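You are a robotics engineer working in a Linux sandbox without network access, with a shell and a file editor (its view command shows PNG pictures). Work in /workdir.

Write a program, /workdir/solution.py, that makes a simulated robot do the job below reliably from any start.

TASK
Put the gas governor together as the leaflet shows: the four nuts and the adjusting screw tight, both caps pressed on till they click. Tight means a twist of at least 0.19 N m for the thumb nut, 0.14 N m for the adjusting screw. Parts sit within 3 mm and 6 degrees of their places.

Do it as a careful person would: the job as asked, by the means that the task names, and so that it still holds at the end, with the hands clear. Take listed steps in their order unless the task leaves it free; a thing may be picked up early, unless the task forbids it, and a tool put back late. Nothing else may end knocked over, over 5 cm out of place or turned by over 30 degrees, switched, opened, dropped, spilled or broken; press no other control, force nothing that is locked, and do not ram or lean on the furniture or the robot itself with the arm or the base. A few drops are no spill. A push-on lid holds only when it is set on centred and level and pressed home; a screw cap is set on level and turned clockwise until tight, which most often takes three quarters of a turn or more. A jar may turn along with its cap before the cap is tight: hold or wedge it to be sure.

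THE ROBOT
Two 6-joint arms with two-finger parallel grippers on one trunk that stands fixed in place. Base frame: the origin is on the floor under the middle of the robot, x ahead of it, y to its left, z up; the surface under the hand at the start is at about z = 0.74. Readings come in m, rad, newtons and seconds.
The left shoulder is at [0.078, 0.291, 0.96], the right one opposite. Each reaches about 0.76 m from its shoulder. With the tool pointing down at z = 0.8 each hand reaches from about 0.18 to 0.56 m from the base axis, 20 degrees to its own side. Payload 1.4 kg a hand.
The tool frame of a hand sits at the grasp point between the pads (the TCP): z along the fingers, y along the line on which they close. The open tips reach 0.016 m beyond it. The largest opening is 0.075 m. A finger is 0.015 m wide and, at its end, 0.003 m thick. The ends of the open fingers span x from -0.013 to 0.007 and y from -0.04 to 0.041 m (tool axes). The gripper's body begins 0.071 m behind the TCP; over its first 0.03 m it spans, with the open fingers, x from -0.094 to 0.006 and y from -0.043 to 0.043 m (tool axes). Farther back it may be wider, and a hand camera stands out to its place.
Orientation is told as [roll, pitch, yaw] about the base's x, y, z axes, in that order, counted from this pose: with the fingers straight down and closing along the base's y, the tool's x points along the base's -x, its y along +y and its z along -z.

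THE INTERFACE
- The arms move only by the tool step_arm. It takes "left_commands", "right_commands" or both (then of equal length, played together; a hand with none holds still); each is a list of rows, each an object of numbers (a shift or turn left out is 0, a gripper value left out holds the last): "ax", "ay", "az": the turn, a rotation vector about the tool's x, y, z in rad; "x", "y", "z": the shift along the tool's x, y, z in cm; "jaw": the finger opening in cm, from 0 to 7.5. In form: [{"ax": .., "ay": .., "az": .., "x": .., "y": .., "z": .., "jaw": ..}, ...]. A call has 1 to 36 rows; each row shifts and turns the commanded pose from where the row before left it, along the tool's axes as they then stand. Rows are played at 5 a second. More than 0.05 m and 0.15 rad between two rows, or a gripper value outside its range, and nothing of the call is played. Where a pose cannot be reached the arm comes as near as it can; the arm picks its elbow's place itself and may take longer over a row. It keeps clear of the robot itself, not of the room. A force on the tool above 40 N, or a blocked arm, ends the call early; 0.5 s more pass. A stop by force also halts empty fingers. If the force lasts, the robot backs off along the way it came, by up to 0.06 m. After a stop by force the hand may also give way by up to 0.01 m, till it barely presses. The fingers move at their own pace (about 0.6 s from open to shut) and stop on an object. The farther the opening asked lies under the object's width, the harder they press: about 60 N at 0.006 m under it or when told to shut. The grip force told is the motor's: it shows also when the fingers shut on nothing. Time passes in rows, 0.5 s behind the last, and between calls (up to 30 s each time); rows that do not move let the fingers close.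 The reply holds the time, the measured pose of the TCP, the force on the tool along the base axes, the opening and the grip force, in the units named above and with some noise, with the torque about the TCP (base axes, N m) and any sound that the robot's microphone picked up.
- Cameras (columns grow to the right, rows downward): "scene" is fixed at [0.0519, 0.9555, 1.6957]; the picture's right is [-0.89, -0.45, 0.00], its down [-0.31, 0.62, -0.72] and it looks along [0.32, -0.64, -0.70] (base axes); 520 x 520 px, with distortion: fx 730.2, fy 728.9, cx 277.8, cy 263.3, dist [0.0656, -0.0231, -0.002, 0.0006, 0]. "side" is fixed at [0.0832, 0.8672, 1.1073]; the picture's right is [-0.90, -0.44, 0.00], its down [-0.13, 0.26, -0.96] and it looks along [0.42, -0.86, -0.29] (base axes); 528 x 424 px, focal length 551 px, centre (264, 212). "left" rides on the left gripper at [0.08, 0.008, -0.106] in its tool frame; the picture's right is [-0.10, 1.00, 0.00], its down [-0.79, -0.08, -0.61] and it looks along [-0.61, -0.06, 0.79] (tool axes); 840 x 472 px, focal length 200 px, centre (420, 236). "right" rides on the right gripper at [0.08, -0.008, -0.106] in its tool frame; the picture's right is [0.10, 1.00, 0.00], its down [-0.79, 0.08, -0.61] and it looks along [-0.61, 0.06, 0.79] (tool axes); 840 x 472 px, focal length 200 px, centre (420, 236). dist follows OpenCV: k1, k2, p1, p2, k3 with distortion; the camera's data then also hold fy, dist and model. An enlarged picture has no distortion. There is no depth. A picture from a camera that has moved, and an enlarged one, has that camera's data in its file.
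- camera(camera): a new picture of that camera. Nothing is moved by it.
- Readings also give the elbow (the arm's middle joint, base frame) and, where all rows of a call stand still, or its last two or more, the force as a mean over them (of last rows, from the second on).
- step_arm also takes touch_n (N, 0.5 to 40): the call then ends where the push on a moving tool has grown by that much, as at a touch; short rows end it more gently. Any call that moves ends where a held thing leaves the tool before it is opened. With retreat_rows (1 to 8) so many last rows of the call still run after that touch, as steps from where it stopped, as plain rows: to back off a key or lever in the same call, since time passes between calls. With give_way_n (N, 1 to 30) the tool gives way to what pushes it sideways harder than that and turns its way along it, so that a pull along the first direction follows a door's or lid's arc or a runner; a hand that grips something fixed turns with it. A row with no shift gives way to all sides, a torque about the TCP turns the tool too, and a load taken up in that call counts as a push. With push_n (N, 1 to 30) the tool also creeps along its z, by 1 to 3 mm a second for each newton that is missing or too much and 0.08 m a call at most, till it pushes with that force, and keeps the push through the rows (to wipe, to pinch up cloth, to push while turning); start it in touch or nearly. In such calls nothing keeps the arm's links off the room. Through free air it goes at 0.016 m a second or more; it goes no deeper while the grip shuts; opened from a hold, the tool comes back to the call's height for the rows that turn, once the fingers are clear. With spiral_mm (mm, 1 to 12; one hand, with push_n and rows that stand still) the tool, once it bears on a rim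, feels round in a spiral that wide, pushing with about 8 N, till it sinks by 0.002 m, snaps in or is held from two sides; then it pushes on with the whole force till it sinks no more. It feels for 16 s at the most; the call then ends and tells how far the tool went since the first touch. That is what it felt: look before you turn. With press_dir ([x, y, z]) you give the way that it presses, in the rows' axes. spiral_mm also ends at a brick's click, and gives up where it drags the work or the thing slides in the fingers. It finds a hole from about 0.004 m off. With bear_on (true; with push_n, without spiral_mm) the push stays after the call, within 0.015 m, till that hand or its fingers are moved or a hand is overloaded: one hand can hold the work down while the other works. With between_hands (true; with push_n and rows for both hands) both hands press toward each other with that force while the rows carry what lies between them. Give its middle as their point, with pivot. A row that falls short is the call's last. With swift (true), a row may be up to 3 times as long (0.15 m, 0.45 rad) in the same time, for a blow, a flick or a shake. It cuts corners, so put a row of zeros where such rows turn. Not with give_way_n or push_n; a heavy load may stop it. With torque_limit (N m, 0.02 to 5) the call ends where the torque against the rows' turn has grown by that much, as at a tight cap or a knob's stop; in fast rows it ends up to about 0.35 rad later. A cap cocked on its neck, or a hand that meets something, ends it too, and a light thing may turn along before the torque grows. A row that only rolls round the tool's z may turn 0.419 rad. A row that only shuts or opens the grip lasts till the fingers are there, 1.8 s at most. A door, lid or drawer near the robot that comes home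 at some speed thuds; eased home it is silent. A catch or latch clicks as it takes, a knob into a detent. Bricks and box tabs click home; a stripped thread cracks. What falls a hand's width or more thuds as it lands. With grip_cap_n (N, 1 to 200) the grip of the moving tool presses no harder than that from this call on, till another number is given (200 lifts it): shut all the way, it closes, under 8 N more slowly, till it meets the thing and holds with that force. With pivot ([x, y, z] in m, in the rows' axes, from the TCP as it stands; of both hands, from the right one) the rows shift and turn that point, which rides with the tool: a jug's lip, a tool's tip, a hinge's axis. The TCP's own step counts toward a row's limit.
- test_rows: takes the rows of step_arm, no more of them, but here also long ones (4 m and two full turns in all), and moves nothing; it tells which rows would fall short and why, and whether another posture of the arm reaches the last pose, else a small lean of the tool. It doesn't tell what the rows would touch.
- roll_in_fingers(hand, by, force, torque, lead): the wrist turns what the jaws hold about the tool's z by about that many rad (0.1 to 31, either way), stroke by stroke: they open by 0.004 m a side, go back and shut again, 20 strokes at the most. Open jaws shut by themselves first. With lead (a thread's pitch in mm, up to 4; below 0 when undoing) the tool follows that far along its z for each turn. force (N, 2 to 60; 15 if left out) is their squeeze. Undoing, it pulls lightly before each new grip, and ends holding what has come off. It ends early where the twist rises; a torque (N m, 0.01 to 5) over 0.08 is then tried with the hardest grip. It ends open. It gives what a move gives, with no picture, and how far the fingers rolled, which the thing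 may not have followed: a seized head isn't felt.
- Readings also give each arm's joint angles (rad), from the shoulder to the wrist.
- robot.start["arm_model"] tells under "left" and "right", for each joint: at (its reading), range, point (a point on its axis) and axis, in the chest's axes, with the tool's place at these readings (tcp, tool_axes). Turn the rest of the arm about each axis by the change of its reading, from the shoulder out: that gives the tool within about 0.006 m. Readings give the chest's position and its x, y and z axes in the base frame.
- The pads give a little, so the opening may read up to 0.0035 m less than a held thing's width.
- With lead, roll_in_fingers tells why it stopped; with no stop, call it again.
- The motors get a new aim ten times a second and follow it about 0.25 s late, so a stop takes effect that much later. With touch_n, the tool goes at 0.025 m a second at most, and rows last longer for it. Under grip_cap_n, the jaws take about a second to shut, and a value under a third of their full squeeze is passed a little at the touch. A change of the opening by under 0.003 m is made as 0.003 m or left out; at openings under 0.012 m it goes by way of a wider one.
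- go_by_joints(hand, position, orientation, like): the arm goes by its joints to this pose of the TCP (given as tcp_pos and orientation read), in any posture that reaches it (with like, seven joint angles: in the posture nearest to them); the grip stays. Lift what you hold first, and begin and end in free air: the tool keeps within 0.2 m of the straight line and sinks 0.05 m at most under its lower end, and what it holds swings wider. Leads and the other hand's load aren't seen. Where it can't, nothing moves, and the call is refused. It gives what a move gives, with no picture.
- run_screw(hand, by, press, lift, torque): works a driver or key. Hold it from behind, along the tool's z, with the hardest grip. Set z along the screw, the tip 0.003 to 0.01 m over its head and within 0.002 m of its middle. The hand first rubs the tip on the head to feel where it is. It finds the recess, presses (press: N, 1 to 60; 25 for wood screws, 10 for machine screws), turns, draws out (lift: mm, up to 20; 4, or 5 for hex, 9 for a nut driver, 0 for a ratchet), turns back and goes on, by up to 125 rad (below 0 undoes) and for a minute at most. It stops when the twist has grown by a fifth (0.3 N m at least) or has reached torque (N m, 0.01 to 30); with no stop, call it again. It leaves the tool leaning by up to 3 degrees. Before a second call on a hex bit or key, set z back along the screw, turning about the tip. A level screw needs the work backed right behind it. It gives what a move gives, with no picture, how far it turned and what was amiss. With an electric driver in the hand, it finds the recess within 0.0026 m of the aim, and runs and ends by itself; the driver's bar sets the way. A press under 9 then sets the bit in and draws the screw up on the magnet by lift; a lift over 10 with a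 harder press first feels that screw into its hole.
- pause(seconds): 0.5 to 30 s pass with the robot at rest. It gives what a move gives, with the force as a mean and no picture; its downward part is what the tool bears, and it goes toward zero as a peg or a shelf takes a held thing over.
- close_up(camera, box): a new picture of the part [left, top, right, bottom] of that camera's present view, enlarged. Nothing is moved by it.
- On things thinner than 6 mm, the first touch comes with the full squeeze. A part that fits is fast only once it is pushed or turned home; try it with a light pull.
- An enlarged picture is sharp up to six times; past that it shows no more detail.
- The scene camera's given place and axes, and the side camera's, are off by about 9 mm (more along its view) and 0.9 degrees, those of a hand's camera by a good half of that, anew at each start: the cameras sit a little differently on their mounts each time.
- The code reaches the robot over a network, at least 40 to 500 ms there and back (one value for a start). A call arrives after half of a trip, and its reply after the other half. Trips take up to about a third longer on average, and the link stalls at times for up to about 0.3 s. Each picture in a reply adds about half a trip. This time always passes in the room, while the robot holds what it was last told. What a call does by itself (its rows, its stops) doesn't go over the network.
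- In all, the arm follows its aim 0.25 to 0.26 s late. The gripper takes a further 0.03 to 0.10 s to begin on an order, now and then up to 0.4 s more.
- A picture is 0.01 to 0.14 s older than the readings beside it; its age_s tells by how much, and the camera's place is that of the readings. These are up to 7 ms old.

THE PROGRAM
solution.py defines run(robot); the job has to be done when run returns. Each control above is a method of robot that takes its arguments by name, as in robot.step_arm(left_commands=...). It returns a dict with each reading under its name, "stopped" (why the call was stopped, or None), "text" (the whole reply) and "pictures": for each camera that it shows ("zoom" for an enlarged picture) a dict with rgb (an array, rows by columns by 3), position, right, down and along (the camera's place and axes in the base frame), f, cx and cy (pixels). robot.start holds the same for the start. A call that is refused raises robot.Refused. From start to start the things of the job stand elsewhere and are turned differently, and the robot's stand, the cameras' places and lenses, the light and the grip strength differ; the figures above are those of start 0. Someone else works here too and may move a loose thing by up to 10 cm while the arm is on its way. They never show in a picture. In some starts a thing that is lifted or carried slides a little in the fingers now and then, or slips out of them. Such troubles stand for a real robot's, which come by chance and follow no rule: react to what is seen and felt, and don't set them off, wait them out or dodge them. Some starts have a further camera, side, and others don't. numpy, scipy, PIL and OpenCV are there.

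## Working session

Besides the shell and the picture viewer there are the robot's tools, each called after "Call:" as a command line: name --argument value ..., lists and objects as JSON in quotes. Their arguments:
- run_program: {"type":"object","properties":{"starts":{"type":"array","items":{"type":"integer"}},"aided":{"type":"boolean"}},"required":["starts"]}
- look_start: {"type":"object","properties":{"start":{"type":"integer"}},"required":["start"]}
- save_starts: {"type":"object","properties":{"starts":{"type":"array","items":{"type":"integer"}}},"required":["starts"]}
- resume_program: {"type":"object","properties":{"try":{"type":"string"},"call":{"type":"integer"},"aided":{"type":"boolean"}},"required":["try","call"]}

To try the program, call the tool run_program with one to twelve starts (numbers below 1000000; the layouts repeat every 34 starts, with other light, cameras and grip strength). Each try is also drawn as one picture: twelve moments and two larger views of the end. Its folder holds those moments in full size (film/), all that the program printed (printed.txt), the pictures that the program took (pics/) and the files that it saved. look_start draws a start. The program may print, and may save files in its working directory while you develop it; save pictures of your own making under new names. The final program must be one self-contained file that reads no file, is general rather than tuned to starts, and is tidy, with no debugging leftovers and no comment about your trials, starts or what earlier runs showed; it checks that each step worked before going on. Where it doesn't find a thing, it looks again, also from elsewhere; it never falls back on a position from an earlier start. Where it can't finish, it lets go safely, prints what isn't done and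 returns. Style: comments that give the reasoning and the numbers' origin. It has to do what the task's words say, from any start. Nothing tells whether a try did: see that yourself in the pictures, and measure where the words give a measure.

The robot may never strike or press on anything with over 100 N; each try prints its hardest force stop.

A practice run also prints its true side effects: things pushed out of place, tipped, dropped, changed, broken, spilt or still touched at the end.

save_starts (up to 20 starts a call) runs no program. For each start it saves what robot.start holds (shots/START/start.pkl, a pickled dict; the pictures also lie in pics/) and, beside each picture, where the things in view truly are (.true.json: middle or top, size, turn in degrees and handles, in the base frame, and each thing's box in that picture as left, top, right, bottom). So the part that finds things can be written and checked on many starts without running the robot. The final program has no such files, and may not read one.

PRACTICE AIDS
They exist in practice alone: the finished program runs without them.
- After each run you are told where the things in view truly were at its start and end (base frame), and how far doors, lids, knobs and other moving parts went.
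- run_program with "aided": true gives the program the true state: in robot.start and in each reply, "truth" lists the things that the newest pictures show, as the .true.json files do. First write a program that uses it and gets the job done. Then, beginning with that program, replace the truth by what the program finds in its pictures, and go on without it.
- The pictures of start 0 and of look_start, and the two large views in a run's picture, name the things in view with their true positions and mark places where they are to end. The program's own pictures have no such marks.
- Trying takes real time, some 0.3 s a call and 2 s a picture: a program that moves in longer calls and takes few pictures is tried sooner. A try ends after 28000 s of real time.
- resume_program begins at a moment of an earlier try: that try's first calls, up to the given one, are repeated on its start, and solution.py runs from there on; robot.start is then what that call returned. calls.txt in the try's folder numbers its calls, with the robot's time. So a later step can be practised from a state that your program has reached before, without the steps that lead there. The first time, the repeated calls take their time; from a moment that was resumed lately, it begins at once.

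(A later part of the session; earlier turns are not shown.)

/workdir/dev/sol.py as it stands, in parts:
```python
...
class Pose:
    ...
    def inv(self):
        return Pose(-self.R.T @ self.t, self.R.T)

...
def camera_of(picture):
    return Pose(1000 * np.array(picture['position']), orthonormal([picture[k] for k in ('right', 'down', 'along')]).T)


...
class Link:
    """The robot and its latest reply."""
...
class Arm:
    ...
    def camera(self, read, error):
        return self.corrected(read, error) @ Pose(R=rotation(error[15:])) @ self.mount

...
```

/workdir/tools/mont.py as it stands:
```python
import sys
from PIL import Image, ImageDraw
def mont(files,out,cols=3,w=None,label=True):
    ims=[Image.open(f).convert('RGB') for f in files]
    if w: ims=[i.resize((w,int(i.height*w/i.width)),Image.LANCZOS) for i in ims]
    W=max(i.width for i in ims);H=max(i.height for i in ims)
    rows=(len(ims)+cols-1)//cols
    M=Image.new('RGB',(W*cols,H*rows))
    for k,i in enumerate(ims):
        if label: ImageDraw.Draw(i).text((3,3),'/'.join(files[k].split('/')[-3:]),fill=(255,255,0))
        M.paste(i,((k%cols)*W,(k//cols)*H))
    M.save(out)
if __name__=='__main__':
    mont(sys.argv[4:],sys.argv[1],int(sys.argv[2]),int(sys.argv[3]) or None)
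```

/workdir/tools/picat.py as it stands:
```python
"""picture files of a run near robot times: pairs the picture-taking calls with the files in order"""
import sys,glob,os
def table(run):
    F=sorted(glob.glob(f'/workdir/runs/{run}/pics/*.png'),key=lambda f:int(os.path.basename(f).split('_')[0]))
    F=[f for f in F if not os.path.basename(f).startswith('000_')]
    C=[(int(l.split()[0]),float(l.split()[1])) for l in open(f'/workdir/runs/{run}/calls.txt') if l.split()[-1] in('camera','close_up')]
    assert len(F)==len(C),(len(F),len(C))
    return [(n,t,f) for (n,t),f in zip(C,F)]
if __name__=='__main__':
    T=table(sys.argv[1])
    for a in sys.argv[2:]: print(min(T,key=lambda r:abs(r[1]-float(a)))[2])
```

```bash
cd /workdir; python3 tools/mont.py /tmp/m1.png 3 520 $(python3 tools/picat.py 076_start222 2204.6 2206.2) $(python3 tools/picat.py 076_start219 1995.4 1996.9) $(python3 tools/picat.py 076_start220 2657.2 2659.1); cat src/20_shapes.py | sed -n 1,400p | grep -n "class Gripper" -A90
```

```text
202:class Gripper:
203-    """The hand in the tool frame: two triangular plates, straight on the camera's side, and their slide."""
204-
205-    TIP = 16.0
206-    THICKNESS = [0, 27, 61, 70], [2.7, 7.6, 20.6, 23]  # of a finger, by the height over its tip
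207-    BACK = [0, 21, 46, 58, 66], [6.5, 22.4, 46.4, 64, 94]  # how far it reaches along -x there
208-    size, height = 86.0, -100.0  # a ball of this radius, half that far up, holds all that the camera sees of it
209-
210-    def __init__(self, opening):
211-        self.half = opening / 2
212-
213-    def outline(self):
214-        drawn = Shape(45, 0)
215-        for side in (1, -1):
216-            outer = [(6.19, 2.64, 15.04), (5.72, 7.61, -11.46), (6.81, 20.6, -44.97)]
217-            inner = [(5.2, 0.19, 16.05), (-6.25, 0.17, 16.14), (-22.37, 0.18, -4.73), (-46.57, 2.15, -29.54)]
218-            apex = [(5.69, 1.0, 15.65), (5.69, 2.0, 15.65)]
219-            for chain, spacing in ((outer, 2.0), (inner, 2.5), (apex, 0.25)):
220-                points = [(x, side * (self.half + y), z) for x, y, z in chain]
221-                for a, b in zip(points, points[1:]):
222-                    drawn.line(a, b, spacing)
223-        return drawn
224-
225-    def contains(self, points, margin=0.6):
226-        x, out, up = points[..., 0], abs(points[..., 1]) - self.half, self.TIP - points[..., 2]
227-        finger = ((up > -margin) & (out > 0.4 - margin) & (out < np.interp(up, *self.THICKNESS) + margin)
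228-                  & (x < 6.3 + margin) & (x > -np.interp(up, *self.BACK) - margin))
229-        return finger | (up > 69 - margin) & (out < max(23, 45 - self.half) + margin) & (x < 8 + margin)
230-
231-    def hull(self):
232-        """Points on the fingers, the slide, the wrist and the camera with its rod."""
233-        points = []
234-        for up in (0, 5, 10, 16, 23, 31, 40, 49, 58, 66):
235-            back, thickness = np.interp(up, *self.BACK), np.interp(up, *self.THICKNESS)
236-            points += [(x, side * (self.half + out), self.TIP - up) for side in (1, -1) for out in (0, thickness)
237-                       for x in np.linspace(-back, 6, int(back / 12) + 3)]
238-        points += [(x, y, -68) for x in np.linspace(-94, 8, 8) for y in np.linspace(-48, 48, 7)]
239-        points += [(-44 + 50 * math.cos(a), 50 * math.sin(a), z) for a in np.arange(8) * math.pi / 4
240-                   for z in (-110, -170)]
241-        points += [(x, y, -112 + z) for x, z in ((20, 10), (45, 10), (65, 0), (76, 16), (87, 23), (98, 12), (109, 0))
242-                   for y in (-26, -9, 9, 26)]
243-        return np.array(points, float)
244-
245-    def blocks(self):
246-        """The convex pieces that hide the view from the hand's camera: each finger, and all behind them."""
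247-        points = self.hull()
248-        fingers = points[points[:, 2] > -60]
249-        slide = [(x, y, z) for x, z in ((8, -52), (-100, -48), (-100, -150), (8, -130)) for y in (-62, 62)]
250-        return fingers[fingers[:, 1] > 0], fingers[fingers[:, 1] < 0], np.array(slide, float)
251-
252-
253-# Two corners of the beam that carries the arms, and the arms' upright axes on it. It may overhang the bench.
254-BEAM = np.array([[-60.0, -440.0, 798.0], [160.0, 440.0, 858.0]])
255-BASES = {'left': np.array([60.0, 300.0]), 'right': np.array([60.0, -300.0])}
256-
257-
258-def off_robot(points):
259-    """The least room that points have beside or above the beam, and beside the arms' feet of 60 mm radius."""
260-    points = np.c_[points[:, 0], abs(points[:, 1]), points[:, 2]]
261-    beyond = points - BEAM[1]
262-    beam = np.linalg.norm(np.maximum(beyond, 0), axis=1) + np.minimum(beyond.max(1), 0)
263-    return min(beam.min(), np.linalg.norm(points[:, :2] - BASES['left'], axis=1).min() - 60)
264-
265-
266-def behind_beam(eye, points, margin=0.0):
267-    """Which points the beam hides from an eye."""
268-    low, high = ((corner - eye) / (points - eye + 1e-9) for corner in (BEAM[0] - margin, BEAM[1] + margin))
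269-    return np.maximum(np.minimum(low, high).max(-1), 0) < np.minimum(np.maximum(low, high).min(-1), 1)
```

View /tmp/m1.png

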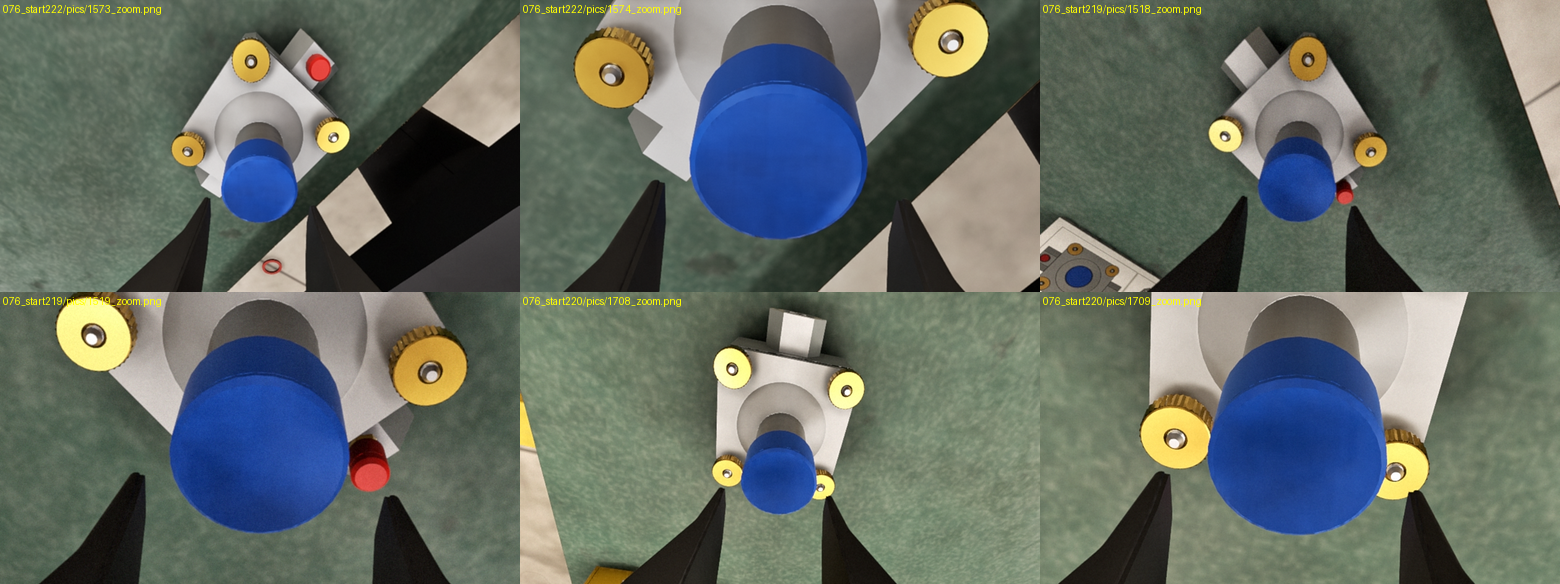

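```bash
cd /workdir; python3 tools/mont.py /tmp/m1.png 5 380 $(python3 tools/picat.py 076_start219 376 390 400 416 440) $(python3 tools/picat.py 076_start220 1065 1090 1110 1143 1170) $(python3 tools/picat.py 076_start222 1850 1900 1950 2000 2050)
```

```text
(no output)
```

View /tmp/m1.png

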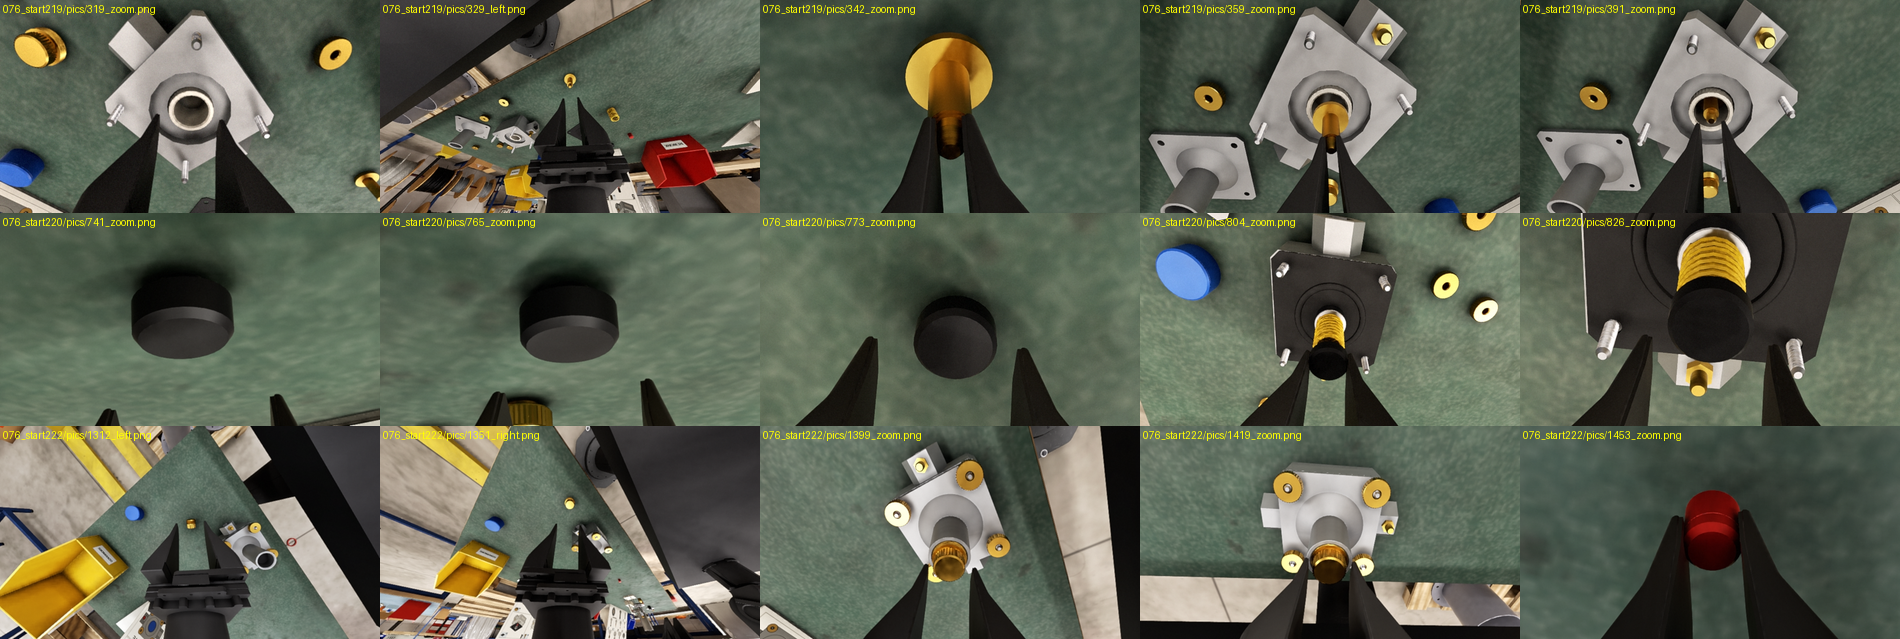

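```bash
cd /workdir; wc -l runs/076_start215/calls.txt; tail -260 runs/076_start215/calls.txt | awk '{printf "%s %s %s | ", $1,$2,$4} END{print ""}' | fold -w 200; cat dev/main.py; cat dev/build.py
```

```text
1636 runs/076_start215/calls.txt
1377 2112.0 step_arm | 1378 2113.4 pause | 1379 2113.7 camera | 1380 2116.5 step_arm | 1381 2118.1 step_arm | 1382 2119.4 pause | 1383 2119.7 camera | 1384 2121.7 step_arm | 1385 2123.1 pause | 1386 2
123.4 camera | 1387 2125.6 step_arm | 1388 2126.9 pause | 1389 2127.2 camera | 1390 2129.4 step_arm | 1391 2130.8 pause | 1392 2131.1 camera | 1393 2133.2 step_arm | 1394 2134.6 pause | 1395 2134.9 ca
mera | 1396 2137.5 step_arm | 1397 2138.8 pause | 1398 2139.1 camera | 1399 2141.7 step_arm | 1400 2143.0 pause | 1401 2143.3 camera | 1402 2146.7 step_arm | 1403 2150.5 step_arm | 1404 2151.5 step_ar
m | 1405 2152.9 pause | 1406 2153.2 close_up | 1407 2155.9 step_arm | 1408 2157.2 pause | 1409 2157.5 camera | 1410 2159.6 step_arm | 1411 2160.9 pause | 1412 2161.2 close_up | 1413 2162.8 step_arm | 
1414 2164.1 pause | 1415 2164.4 close_up | 1416 2166.3 step_arm | 1417 2167.9 step_arm | 1418 2169.4 step_arm | 1419 2174.0 step_arm | 1420 2175.1 step_arm | 1421 2176.4 pause | 1422 2176.7 camera | 1
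423 2178.9 step_arm | 1424 2180.2 pause | 1425 2180.5 camera | 1426 2182.8 step_arm | 1427 2184.2 pause | 1428 2184.5 camera | 1429 2186.9 step_arm | 1430 2188.2 pause | 1431 2188.5 camera | 1432 2191
.0 step_arm | 1433 2192.4 pause | 1434 2192.7 camera | 1435 2195.6 step_arm | 1436 2196.6 step_arm | 1437 2197.9 pause | 1438 2198.2 camera | 1439 2201.0 step_arm | 1440 2202.3 pause | 1441 2202.6 cam
era | 1442 2205.4 step_arm | 1443 2207.0 step_arm | 1444 2208.3 pause | 1445 2208.7 camera | 1446 2210.6 step_arm | 1447 2212.0 pause | 1448 2212.3 camera | 1449 2214.5 step_arm | 1450 2215.8 pause | 
1451 2216.1 camera | 1452 2218.3 step_arm | 1453 2219.6 pause | 1454 2219.9 camera | 1455 2222.1 step_arm | 1456 2223.4 pause | 1457 2223.8 camera | 1458 2226.4 step_arm | 1459 2227.7 pause | 1460 222
8.1 camera | 1461 2230.9 step_arm | 1462 2232.2 pause | 1463 2232.6 camera | 1464 2235.9 step_arm | 1465 2239.8 step_arm | 1466 2240.8 step_arm | 1467 2242.1 pause | 1468 2242.4 close_up | 1469 2245.1
 step_arm | 1470 2246.4 pause | 1471 2246.8 camera | 1472 2248.8 step_arm | 1473 2250.1 pause | 1474 2250.4 close_up | 1475 2251.9 step_arm | 1476 2252.9 step_arm | 1477 2253.9 step_arm | 1478 2254.9 
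step_arm | 1479 2256.3 pause | 1480 2256.6 close_up | 1481 2258.6 step_arm | 1482 2259.6 step_arm | 1483 2260.7 step_arm | 1484 2262.3 step_arm | 1485 2263.9 step_arm | 1486 2265.2 pause | 1487 2265.6
 close_up | 1488 2267.7 step_arm | 1489 2270.0 step_arm | 1490 2271.0 step_arm | 1491 2272.3 pause | 1492 2272.7 close_up | 1493 2273.2 close_up | 1494 2275.7 step_arm | 1495 2277.0 pause | 1496 2277.
4 close_up | 1497 2278.6 step_arm | 1498 2279.6 step_arm | 1499 2280.9 pause | 1500 2281.2 close_up | 1501 2283.4 step_arm | 1502 2284.6 step_arm | 1503 2285.9 pause | 1504 2286.3 close_up | 1505 2288
.4 step_arm | 1506 2289.5 step_arm | 1507 2290.5 step_arm | 1508 2291.5 step_arm | 1509 2292.5 step_arm | 1510 2293.5 step_arm | 1511 2294.6 step_arm | 1512 2295.6 step_arm | 1513 2296.6 step_arm | 15
14 2297.7 step_arm | 1515 2299.0 pause | 1516 2300.5 step_arm | 1517 2302.1 step_arm | 1518 2304.0 step_arm | 1519 2305.0 step_arm | 1520 2306.0 step_arm | 1521 2308.7 step_arm | 1522 2310.7 step_arm 
| 1523 2312.0 step_arm | 1524 2313.2 step_arm | 1525 2314.6 pause | 1526 2314.9 close_up | 1527 2316.4 close_up | 1528 2318.4 step_arm | 1529 2322.8 step_arm | 1530 2327.0 step_arm | 1531 2328.3 pause
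 | 1532 2328.7 camera | 1533 2330.5 step_arm | 1534 2331.8 pause | 1535 2332.2 close_up | 1536 2333.4 step_arm | 1537 2334.4 step_arm | 1538 2335.4 step_arm | 1539 2336.5 step_arm | 1540 2337.8 pause 
| 1541 2338.1 close_up | 1542 2340.3 step_arm | 1543 2341.5 step_arm | 1544 2342.6 step_arm | 1545 2343.6 step_arm | 1546 2345.2 step_arm | 1547 2346.7 step_arm | 1548 2348.0 pause | 1549 2348.3 close
_up | 1550 2350.3 step_arm | 1551 2352.9 step_arm | 1552 2354.3 pause | 1553 2354.6 camera | 1554 2355.2 close_up | 1555 2357.2 step_arm | 1556 2358.2 step_arm | 1557 2360.8 step_arm | 1558 2362.2 ste
p_arm | 1559 2363.4 step_arm | 1560 2365.1 step_arm | 1561 2366.4 pause | 1562 2366.7 close_up | 1563 2368.6 step_arm | 1564 2370.8 step_arm | 1565 2372.1 pause | 1566 2372.4 camera | 1567 2374.3 step
_arm | 1568 2375.6 pause | 1569 2375.9 close_up | 1570 2377.2 step_arm | 1571 2378.2 step_arm | 1572 2379.2 step_arm | 1573 2380.2 step_arm | 1574 2381.6 pause | 1575 2381.9 close_up | 1576 2384.1 ste
p_arm | 1577 2385.2 step_arm | 1578 2386.3 step_arm | 1579 2387.9 step_arm | 1580 2389.3 step_arm | 1581 2390.7 pause | 1582 2391.0 close_up | 1583 2393.0 step_arm | 1584 2395.0 step_arm | 1585 2396.3
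 pause | 1586 2396.8 close_up | 1587 2397.3 close_up | 1588 2399.7 step_arm | 1589 2400.8 step_arm | 1590 2402.1 pause | 1591 2402.4 close_up | 1592 2403.6 step_arm | 1593 2404.6 step_arm | 1594 2405.
7 step_arm | 1595 2406.7 step_arm | 1596 2408.0 pause | 1597 2408.3 close_up | 1598 2410.7 step_arm | 1599 2411.7 step_arm | 1600 2413.0 pause | 1601 2413.3 close_up | 1602 2415.6 step_arm | 1603 2416
.7 step_arm | 1604 2417.7 step_arm | 1605 2418.7 step_arm | 1606 2419.7 step_arm | 1607 2421.0 step_arm | 1608 2422.0 step_arm | 1609 2423.0 step_arm | 1610 2424.0 step_arm | 1611 2425.3 step_arm | 16
12 2426.3 step_arm | 1613 2427.3 step_arm | 1614 2428.3 step_arm | 1615 2429.4 step_arm | 1616 2430.4 step_arm | 1617 2431.4 step_arm | 1618 2432.4 step_arm | 1619 2433.4 step_arm | 1620 2434.8 pause 
| 1621 2436.0 step_arm | 1622 2437.6 step_arm | 1623 2441.5 step_arm | 1624 2442.6 step_arm | 1625 2443.8 step_arm | 1626 2444.8 step_arm | 1627 2445.9 step_arm | 1628 2449.1 step_arm | 1629 2450.9 st
ep_arm | 1630 2452.3 step_arm | 1631 2453.9 step_arm | 1632 2455.2 pause | 1633 2455.5 close_up | 1634 2457.2 close_up | 1635 2458.6 step_arm | 1636 2462.4 step_arm | 
def run(robot):
    t0=_time.time();H=Assembler(robot)
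    try: H.assemble();say('DONE',H.link.reply['time_s'],'real',round(_time.time()-t0))
    except Exception as e:
        say('FAILED',repr(e),H.link.reply['time_s'],'real',round(_time.time()-t0));say(_tb.format_exc()[-900:])
    H.leave()
"""python3 dev/build.py [exp.py ...]: joins src/*.py (and experiments) into solution.py; with no experiment the #DBG lines go"""
import glob,sys
txt=''.join(open(f).read() for f in sorted(glob.glob('/workdir/src/[0-9]*.py')))
clean=''.join(l for l in txt.splitlines(True) if not l.rstrip().endswith('#DBG'))
open('/workdir/dev/sol.py','w').write(clean)
for f in sys.argv[1:]: txt+='\n'+open(f).read()
open('/workdir/solution.py','w').write(txt if sys.argv[1:] else clean)
```

```bash
cd /workdir; cat src/40_arm.py; grep -n "def clearance" -B2 -A22 src/50_bench.py; grep -n "def posts" -A16 src/50_bench.py
```

```text
# ---------------------------------------------------------------- the arms
# Link lengths and joint ranges are those of robot.start['arm_model']. The angles used here are the
# same for both arms: bearing, shoulder, elbow, wrist pitch, wrist yaw and roll.

SHOULDER = (20.0, 960.0)  # out from the arm's upright axis, and height
UPPER_ARM, FOREARM, FOREARM_RISE, WRIST = 264.0, 252.2, 0.2402, 74.0
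HAND = np.array([44.0, 0.0, 166.3])  # from the wrist's centre to the TCP, in the tool frame
LOWEST = np.array([-1.6, -1.536, FOREARM_RISE + 0.3, -1.536, -1.536, -2.059])
HIGHEST = np.array([1.6, 2.059, 3.054, 1.536, 1.536, 2.059])
BEND = 0.55  # with the elbow straighter than this, a mm of reach takes so much angle that the arm hunts
USUAL = np.array([0.0, 0.5, 1.6, 1.0, 0.0, 0.0])


def forward(angles, base):
    bearing, shoulder, elbow, pitch, yaw, roll = angles
    slope, hang = shoulder + elbow - math.pi / 2 - FOREARM_RISE, shoulder + elbow + pitch - math.pi
    out = SHOULDER[0] + UPPER_ARM * math.sin(shoulder) + FOREARM * math.cos(slope) - WRIST * math.sin(hang)
    z = SHOULDER[1] + UPPER_ARM * math.cos(shoulder) - FOREARM * math.sin(slope) - WRIST * math.cos(hang)
    axes = about_z(bearing) @ rotation([0, hang, 0]) @ rotation([yaw, 0, 0]) @ pointing_down(roll)
    return Pose(axes @ HAND + [base[0] + out * math.cos(bearing), base[1] + out * math.sin(bearing), z], axes)


def inverse(pose, base):
    """The angles for a pose. Beyond reach the elbow comes out overstretched, below its range."""
    x, y, z = pose.t - pose.R @ HAND - [*base, 0]
    bearing = math.atan2(y, x)
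    axes = about_z(-bearing) @ pose.R
    hang = math.atan2(-axes[0, 2], -axes[2, 2])
    out, up = math.hypot(x, y) + WRIST * math.sin(hang) - SHOULDER[0], z + WRIST * math.cos(hang) - SHOULDER[1]
    cosine = (out ** 2 + up ** 2 - UPPER_ARM ** 2 - FOREARM ** 2) / (2 * UPPER_ARM * FOREARM)
    bend = math.acos(max(cosine, -1)) if cosine < 1 else 1 - cosine
    shoulder = math.atan2(out, up) - math.atan2(FOREARM * math.sin(bend), UPPER_ARM + FOREARM * math.cos(bend))
    elbow = bend + FOREARM_RISE
    return np.array([bearing, shoulder, elbow, hang + math.pi - shoulder - elbow,
                     math.asin(np.clip(axes[1, 2], -1, 1)), math.atan2(-axes[1, 0], axes[1, 1])])


class Link:
    """The robot and its latest reply."""

    def __init__(self, robot):
        self.robot, self.reply, self.rested = robot, robot.start, True
        self.heard = ''  # the sounds since this was last cleared

    def call(self, control, **arguments):
        try:
            self.reply = getattr(self.robot, control)(**arguments)
        except self.robot.Refused as refusal:
            raise Trouble(f'a move was refused ({refusal})') from refusal
        self.rested = control == 'pause'
        self.heard += ''.join(line for line in self.reply['text'].splitlines() if line.startswith('heard'))
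        return self.reply

    def rest(self):
        """Pictures are a little older than the readings, so the two agree only once the arms are still."""
        if not self.rested:
            self.call('pause', seconds=0.5)


class Arm:
    """One arm. `read` is the tool's frame by the motors, `pose` the same with what the camera has
    taught about their error. All moves are given in the corrected terms."""

    # The error has an offset and a gain for each joint, a shift, and a turn of the camera about the
    # TCP. These are their likely sizes: the task tells of 2 to 6 degrees, most of it in the wrist.
    DOUBT = np.r_[0.012, 0.015, 0.015, 0.05, 0.04, 0.07, [0.012] * 6, [12.0] * 3, [0.007] * 3]

    def __init__(self, link, name):
        self.link, self.name = link, name
        self.side = 1 if name == 'left' else -1
        self.base = BASES[name]
        picture = link.robot.start['pictures'][name]
        self.mount = self.read.inv() @ camera_of(picture)
        self.lens = {key: picture[key] for key in ('f', 'cx', 'cy')}
        self.error = np.zeros(len(self.DOUBT))
        self.grasp = None  # how the fingers hold a thing, if they do

    # readings

    def reading(self, key):
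        return np.array(self.link.reply[f'{self.name}_{key}'])

    @property
    def read(self):
        roll, pitch, yaw = self.reading('orientation')
        turn = about_z(yaw) @ rotation([0, pitch, 0]) @ rotation([roll, 0, 0])
        return Pose(1000 * self.reading('tcp_pos'), turn @ pointing_down(0))

    @property
    def opening(self):
        return 1000 * float(self.reading('opening'))

    @property
    def pose(self):
        return self.corrected(self.read, self.error)

    @property
    def held(self):
        return self.grasp and self.grasp.thing

    # kinematics

    def corrected(self, read, error):
        angles = inverse(read, self.base)
        true = forward(angles + error[:6] + error[6:12] * (angles - USUAL), self.base)
        return (true @ forward(angles, self.base).inv() @ read).moved(error[12:15])

    def camera(self, read, error):
        return self.corrected(read, error) @ Pose(R=rotation(error[15:])) @ self.mount

    def angles(self, pose):
        """What the motors read when the tool truly has this pose."""
        true = inverse(pose.moved(-self.error[12:15]), self.base)
        return USUAL + (true - USUAL - self.error[:6]) / (1 + self.error[6:12])

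    def as_read(self, pose):
        return forward(self.angles(pose), self.base)

    def margin(self, pose):
        """How far (rad) the joints stay from their limits; negative if the pose is out of reach."""
        angles = self.angles(pose)
        return min((angles - LOWEST).min(), (HIGHEST - angles).min())

    def bend(self, pose):
        return self.angles(pose)[2] - FOREARM_RISE

    def bearing(self, point):
        return math.atan2(point[1] - self.base[1], point[0] - self.base[0])

    def distance(self, point):
        return math.hypot(point[0] - self.base[0], point[1] - self.base[1])

    def wrist(self, pose):
        """Points under the wrist's motor, which lies along the arm's bearing and is 60 mm thick."""
        centre = pose @ -HAND
        under = np.mgrid[-50:76:25, -25:26:25, -32:-31].reshape(3, -1).T
        return Pose(centre, about_z(self.bearing(centre))) @ under

    def drawn_in(self, pose):
        """The pose, brought as much nearer to the arm's base as it takes to reach it."""
        inward = 4 * unit([*(self.base - pose.t[:2]), 0])
        while self.distance(pose.t) > 280:
            angles = self.angles(pose)
            if angles[2] > LOWEST[2] + 0.04 and angles[3] < HIGHEST[3] - 0.035:
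                break
            pose = pose.moved(inward)
        return pose

    # moves

    def play(self, steps, opening=None, origin=None, **options):
        """Runs through readings in turn, a row for each; a number among them is an opening for the jaws.
        Rows add to the last command, so starting from the present reading makes up for any lag. Where
        the hand is held fast that would build up force, and the last command is given as `origin`."""
        rows, last = [], origin or self.read
        for step in steps:
            if isinstance(step, Pose):
                change, last = last.inv() @ step, step
                rows.append(dict(zip(('x', 'y', 'z', 'ax', 'ay', 'az'),
                                     map(float, [*change.t / 10, *rotvec(change.R)]))))
            else:
                rows.append({'jaw': float(step) / 10})
        if opening is not None:
            rows[0]['jaw'] = float(np.clip(opening, 0, 75)) / 10
        for first in range(0, len(rows), 36):
            reply = self.link.call('step_arm', **{f'{self.name}_commands': rows[first:first + 36]}, **options)
            if reply['stopped']:
                break
        return reply

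    def between(self, start, end, stride):
        """Poses on the straight line to `end`, at most `stride` mm apart. The tool turns as it would if
        the joints went evenly, which takes the roll the way round that its range allows."""
        first, shift = inverse(start, self.base), end.t - start.t
        change = inverse(end, self.base) - first
        # The three pitch joints turn the tool by their sum; a row may turn 0.15 rad.
        turn = abs(change[0]) + math.hypot(change[1:4].sum(), change[4]) + abs(change[5])
        n = max(1, math.ceil(max(np.linalg.norm(shift), max(turn, abs(change[2])) * 30 / 0.14) / stride))
        return [Pose(start.t + shift * k / n, forward(first + change * k / n, self.base).R) for k in range(1, n + 1)]

    def line(self, pose, stride=30.0, **options):
        return self.play(self.between(self.read, self.as_read(pose), stride), **options)

    def settle(self, pose, within=0.5, **options):
        """The soft joints stop short by some mm, so the rest of the way is asked for again."""
        for _ in range(4):
            reply = self.line(pose, **options)
            miss = self.pose.inv() @ pose
            if reply['stopped'] or np.linalg.norm(miss.t) < within and np.linalg.norm(rotvec(miss.R)) < within / 60:
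                break
        return reply

    def jaws(self, opening, **options):
        return self.play([opening], **options)

    # pictures

    def look(self, point=None, span=None):
        """A picture from the hand's camera: all of it, or enlarged to show `span` mm round a point."""
        self.link.rest()
        camera = self.camera(self.read, self.error)
        if point is None:
            picture = self.link.robot.camera(camera=self.name)['pictures'][self.name]
        else:
            seen = camera.inv() @ point
            depth = max(seen[2], 30.0)
            middle = np.array([self.lens['cx'], self.lens['cy']])
            zoom = np.clip(middle[1] * depth / (self.lens['f'] * span), 1.1, 6.0)
            half = np.floor(middle / zoom)
            centre = np.round(np.clip(seen[:2] / depth * self.lens['f'] + middle, half, 2 * middle - half))
            box = [int(v) for v in (*(centre - half), *(centre + half))]
            picture = self.link.robot.close_up(camera=self.name, box=box)['pictures']['zoom']
        load = [(self.held.shape, self.pose @ self.grasp.grip)] if self.grasp else []
        return View(picture, camera, [(Gripper(self.opening), self.pose)] + load)

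    def aimed(self, place, target, twist=0.0):
        """The tool's pose with its camera at `place` and a free view of `target`. The fingers begin 31
        degrees off the tool's z, so the tool leans until the target is at most 22 degrees off it."""
        sight = unit(target - place)
        bearing = self.bearing(place)
        axes = pointing_down(bearing + np.clip(wrap(math.atan2(sight[1], sight[0]) + twist - bearing), -1.7, 1.7))
        axes = rotation(unit(np.cross(-UP, sight)) * max(0.0, math.acos(-sight[2]) - 0.38)) @ axes
        return Pose(place - axes @ self.mount.t, axes)

    def calibrate_mount(self):
        """The camera sits some 5 mm and 0.5 degrees off its given place. The fingers' outline tells where."""
        for opening in (50, 65, 35):
            self.jaws(opening)
            view = self.look(self.pose @ [0, 0, -5], 45)
            view.blockers = []
            fit = locate(view, Gripper(self.opening).outline(), self.pose, 22, [6, 6, 6, 0.01, 0.01, 0.01],
                         ranges=np.arange(0.865, 1.15, 0.015), keep=3)
            if fit.support > 0.6:
                self.mount = fit.pose.inv() @ view.camera
                return
        raise Trouble(f'the {self.name} camera does not show its fingers')

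    def calibrate(self, sightings, landmark, fixed):
        """Fits the error to sightings (reading, pose in the camera's frame) of a thing that stands level
        on the bench. Its place is fitted too unless it is `fixed`, and is returned."""
        def place(x):
            return landmark if fixed else standing(landmark.t[:2] + 100 * x[-3:-1], landmark.yaw + x[-1])

        def misses(x):
            # Whatever the joints' errors, the task puts the fingertips only some mm from their reading.
            usual = forward(USUAL, self.base)
            rows = [np.r_[x[:12], (self.corrected(usual, x[:-3] * self.DOUBT).t - usual.t) / 6, x[15:]]]
            for read, seen in sightings:
                miss = self.camera(read, x[:-3] * self.DOUBT).inv() @ place(x) @ seen.inv()
                rows.append(np.r_[miss.t / 0.9, rotvec(miss.R) / 0.003])  # the play of the joints
            return np.concatenate(rows)
        x = least_squares(misses, np.r_[self.error / self.DOUBT, 0, 0, 0], method='lm', ftol=1e-3).x
        self.error = x[:-3] * self.DOUBT
        return place(x), abs(misses(x)[len(x):]).reshape(-1, 6).max(1)
64-
65-
66:def clearance(points, things):
67-    """The least room that points have beside or above things; negative where they are in one."""
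68-    if not things:
69-        return 1000.0
70-    posts = np.vstack([thing.posts for thing in things])
71-    low, high = points.min(0), points.max(0)
72-    posts = posts[np.all(abs(posts[:, :2] - (low + high)[:2] / 2) < (high - low)[:2] / 2 + posts[:, 2:3] + 40, 1)]
73-    points = points[points[:, 2] < posts[:, 3].max(initial=0) + 40]
74-    beside = np.hypot(points[:, :1] - posts[:, 0], points[:, 1:2] - posts[:, 1]) - posts[:, 2]
75-    return np.maximum(beside, points[:, 2:] - posts[:, 3]).min(initial=40.0)
76-
77-
78-def mat_tone(tones):
79-    """The mat's tone in a picture: it is the only green thing, with a green excess of 0.13 to 0.25."""
80-    green = (tones[..., 0] > 0.07) & (tones[..., 0] < 0.45) & (abs(tones[..., 1] + 0.03) < 0.25)
81-    return np.median(tones[green], 0) if green.any() else np.array([0.18, 0.0, 4.7])
82-
83-
84-def is_mat(tones, mat):
85-    """Grey things lack all of the mat's green excess, so the line is drawn half way. Shadows keep it."""
86-    off = tones - mat
87-    return (np.hypot(off[..., 0], 0.6 * off[..., 1]) < 0.45 * mat[0]) & (off[..., 2] > -1.0) & (off[..., 2] < 0.5)
88-
60:    def posts(self):
61-        posts = np.array(self.shape.posts, float)
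62-        tops = self.pose @ posts[:, [0, 1, 3]] + np.outer(posts[:, 2], UP) * math.sin(self.pose.lean)
63-        return np.insert(tops, 2, posts[:, 2], 1)
64-
65-
66-def clearance(points, things):
67-    """The least room that points have beside or above things; negative where they are in one."""
68-    if not things:
69-        return 1000.0
70-    posts = np.vstack([thing.posts for thing in things])
71-    low, high = points.min(0), points.max(0)
72-    posts = posts[np.all(abs(posts[:, :2] - (low + high)[:2] / 2) < (high - low)[:2] / 2 + posts[:, 2:3] + 40, 1)]
73-    points = points[points[:, 2] < posts[:, 3].max(initial=0) + 40]
74-    beside = np.hypot(points[:, :1] - posts[:, 0], points[:, 1:2] - posts[:, 1]) - posts[:, 2]
75-    return np.maximum(beside, points[:, 2:] - posts[:, 3]).min(initial=40.0)
76-
```

```bash
cd /workdir; cat > dev/probe215.py <<'EOF'
def run(robot):
    from PIL import Image
    link = Link(robot)
    s = robot.start
    for k in ('right_tcp_pos','right_orientation','right_wrist_force','right_moment','right_opening','right_joint angles','left_tcp_pos','text'):
        print(k, s.get(k))
    print([ (k) for k in s['pictures']])
    def shot(cam, name, pt=None, half=60):
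        p = robot.camera(camera=cam)
        pic = p['pictures'][cam]
        Image.fromarray(np.asarray(pic['rgb']).astype('uint8')).save(f'p_{name}_full.png')
        if 'truth' in p: 
            for t in p['truth']: print({k:t[k] for k in t if k in ('name','middle','top','turn')})
        if pt is not None:
            c = camera_of(pic); seen = c.inv() @ np.array(pt, float)
            u, v = seen[:2]/seen[2]*pic['f'] + [pic['cx'], pic['cy']]
            z = robot.close_up(camera=cam, box=[int(u-half), int(v-half), int(u+half), int(v+half)])['pictures']['zoom']
            Image.fromarray(np.asarray(z['rgb']).astype('uint8')).save(f'p_{name}.png')
    shot('scene','scene',[390,-13,850],70)
    try: shot('side','side',[390,-13,850],80)
    except Exception as e: print(e)
    shot('right','right')
    shot('left','left')
EOF
python3 dev/build.py dev/dbg.py dev/probe215.py
```

```text
(no output)
```

Call:
resume_program --try "076_start215" --call 1417 --aided true

```text
start 215: the program ran to its end; ended at 2172 s after 6 calls; force stops 6, the hardest at 44 N; side effects: none; picture: runs/077_start215/film.png
truly, at the start (base frame, m): governor body middle [0.538, -0.13, 0.775], turned 159.0 degrees; filter ring middle [0.341, 0.322, 0.756], turned -119.0 degrees; valve spindle middle [0.309, 0.128, 0.762], turned 11.0 degrees; diaphragm middle [0.534, 0.193, 0.75], turned 155.0 degrees; spring middle [0.393, 0.161, 0.759], turned -136.0 degrees; spring button middle [0.42, 0.069, 0.747], turned 36.0 degrees; governor cover middle [0.361, -0.198, 0.775], turned -144.0 degrees; thumb nut middle [0.347, 0.004, 0.746], turned 104.0 degrees; thumb nut middle [0.571, -0.437, 0.746], turned -6.0 degrees; thumb nut middle [0.46, -0.384, 0.746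], turned 62.0 degrees; thumb nut middle [0.44, -0.315, 0.746], turned -176.0 degrees; adjusting screw middle [0.633, -0.289, 0.752], turned -157.0 degrees; dust cap middle [0.57, 0.031, 0.753], turned 174.0 degrees; test point cap middle [0.434, -0.013, 0.749], turned 123.0 degrees; swirl disc middle [0.495, 0.62, 0.791], turned -90.0 degrees; swirl disc rest middle [0.495, 0.62, 0.745], turned -90.0 degrees
truly, at the end (base frame, m): governor body middle [0.344, -0.013, 0.775], turned 90.0 degrees; diaphragm middle [0.344, -0.012, 0.796], turned -90.0 degrees; governor cover middle [0.344, -0.013, 0.823], turned -90.0 degrees; thumb nut middle [0.304, -0.051, 0.8], turned -112.0 degrees; thumb nut middle [0.383, 0.026, 0.8], turned 117.0 degrees; thumb nut middle [0.382, -0.052, 0.8], turned 10.0 degrees; thumb nut middle [0.305, 0.027, 0.8], turned -92.0 degrees; adjusting screw middle [0.344, -0.013, 0.861], turned -113.0 degrees; dust cap middle [0.57, 0.031, 0.753], turned 174.0 degrees; test point cap middle [0.434, -0.013, 0.749], turned 123.0 degrees; swirl disc middle [0.495, 0.62, 0.791], turned -90.0 degrees; swirl disc rest middle [0.495, 0.62, 0.745], turned -90.0 degrees; governor leaflet middle [0.792, 0.034, 0.873], turned -99.0 degrees
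.634]
right_wrist_force [-0.1, 0.4, -0.2]
right_moment [0.06, -0.01, -0.02]
right_opening 0.0271
right_joint angles [0.641, 1.04, 0.0, 0.885, 1.302, 1.48, 0.007]
left_tcp_pos [0.2431, 0.4211, 0.9495]
text time_s: 2167.9
left_tcp_pos: [0.2431, 0.4211, 0.9495]
left_orientation: [-0.031, 0.028, 0.644]
left_wrist_force: [-0.5, 0.1, 0.2]
left_moment: [0.0, 0.0, -0.01]
left_opening: 0.0745
left_grasp_force: 0.0
left_joint angles: [-0.614, 0.002, 0.0, 1.951, 1.216, 1.539, 0.03]
left_elbow: [0.077, 0.312, 1.2241]
right_tcp_pos: [0.3987, -0.0281, 0.8304]
right_orientation: [0.089, 0.086, 0.634]
right_wrist_force: [-0.1, 0.4, -0.2]
right_moment: [0.06, -0.01, -0.02]
right_opening: 0.0271
right_grasp_force: 0.1
right_joint angles: [0.641, 1.04, 0.0, 0.885, 1.302, 1.48, 0.007]
right_elbow: [0.2579, -0.1518, 1.0941]
right joints allow a turn about the tool's z of: [2.094, -2.094]
chest position: [-0.0002, 0.0002, 0.9599]
chest axes: [[1.0, 0.0, 0.0], [0.0, 1.0, 0.0], [0.0, 0.0, 1.0]]
stops so far: 6, the hardest at 44 N
[]
{'name': 'governor body'}
{'name': 'filter ring'}
{'name': 'valve spindle'}
{'name': 'diaphragm'}
{'name': 'spring'}
{'name': 'spring button'}
{'name': 'governor cover'}
{'name': 'thumb nut'}
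{'name': 'thumb nut'}
{'name': 'thumb nut'}
{'name': 'thumb nut'}
{'name': 'adjusting screw'}
{'name': 'dust cap'}
{'name': 'test point cap'}
{'name': 'swirl disc'}
{'name': 'swirl disc rest'}
{'name': 'governor body'}
{'name': 'filter ring'}
{'name': 'valve spindle'}
{'name': 'diaphragm'}
{'name': 'spring'}
{'name': 'spring button'}
{'name': 'governor cover'}
{'name': 'thumb nut'}
{'name': 'thumb nut'}
{'name': 'thumb nut'}
{'name': 'thumb nut'}
{'name': 'adjusting screw'}
{'name': 'dust cap'}
{'name': 'test point cap'}
{'name': 'swirl disc'}
{'name': 'swirl disc rest'}
{'name': 'governor body'}
{'name': 'filter ring'}
{'name': 'valve spindle'}
{'name': 'diaphragm'}
{'name': 'spring'}
{'name': 'spring button'}
{'name': 'governor cover'}
{'name': 'thumb nut'}
{'name': 'thumb nut'}
{'name': 'thumb nut'}
{'name': 'thumb nut'}
{'name': 'adjusting screw'}
{'name': 'dust cap'}
{'name': 'test point cap'}
{'name': 'swirl disc'}
{'name': 'swirl disc rest'}
{'name': 'governor body'}
{'name': 'diaphragm'}
{'name': 'governor cover'}
{'name': 'thumb nut'}
{'name': 'thumb nut'}
{'name': 'thumb nut'}
{'name': 'thumb nut'}
{'name': 'adjusting screw'}
{'name': 'dust cap'}
{'name': 'test point cap'}
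{'name': 'swirl disc'}
{'name': 'swirl disc rest'}
{'name': 'governor leaflet'}
```

```bash
cd /workdir; ls runs/077_start215; python3 tools/mont.py /tmp/m1.png 2 800 runs/077_start215/p_scene.png runs/077_start215/p_side.png runs/077_start215/p_right_full.png runs/077_start215/p_left_full.png
```

```text
calls.txt
film
film.png
p_left_full.png
p_right_full.png
p_scene.png
p_scene_full.png
p_side.png
p_side_full.png
pics
printed.txt
solution.py
```

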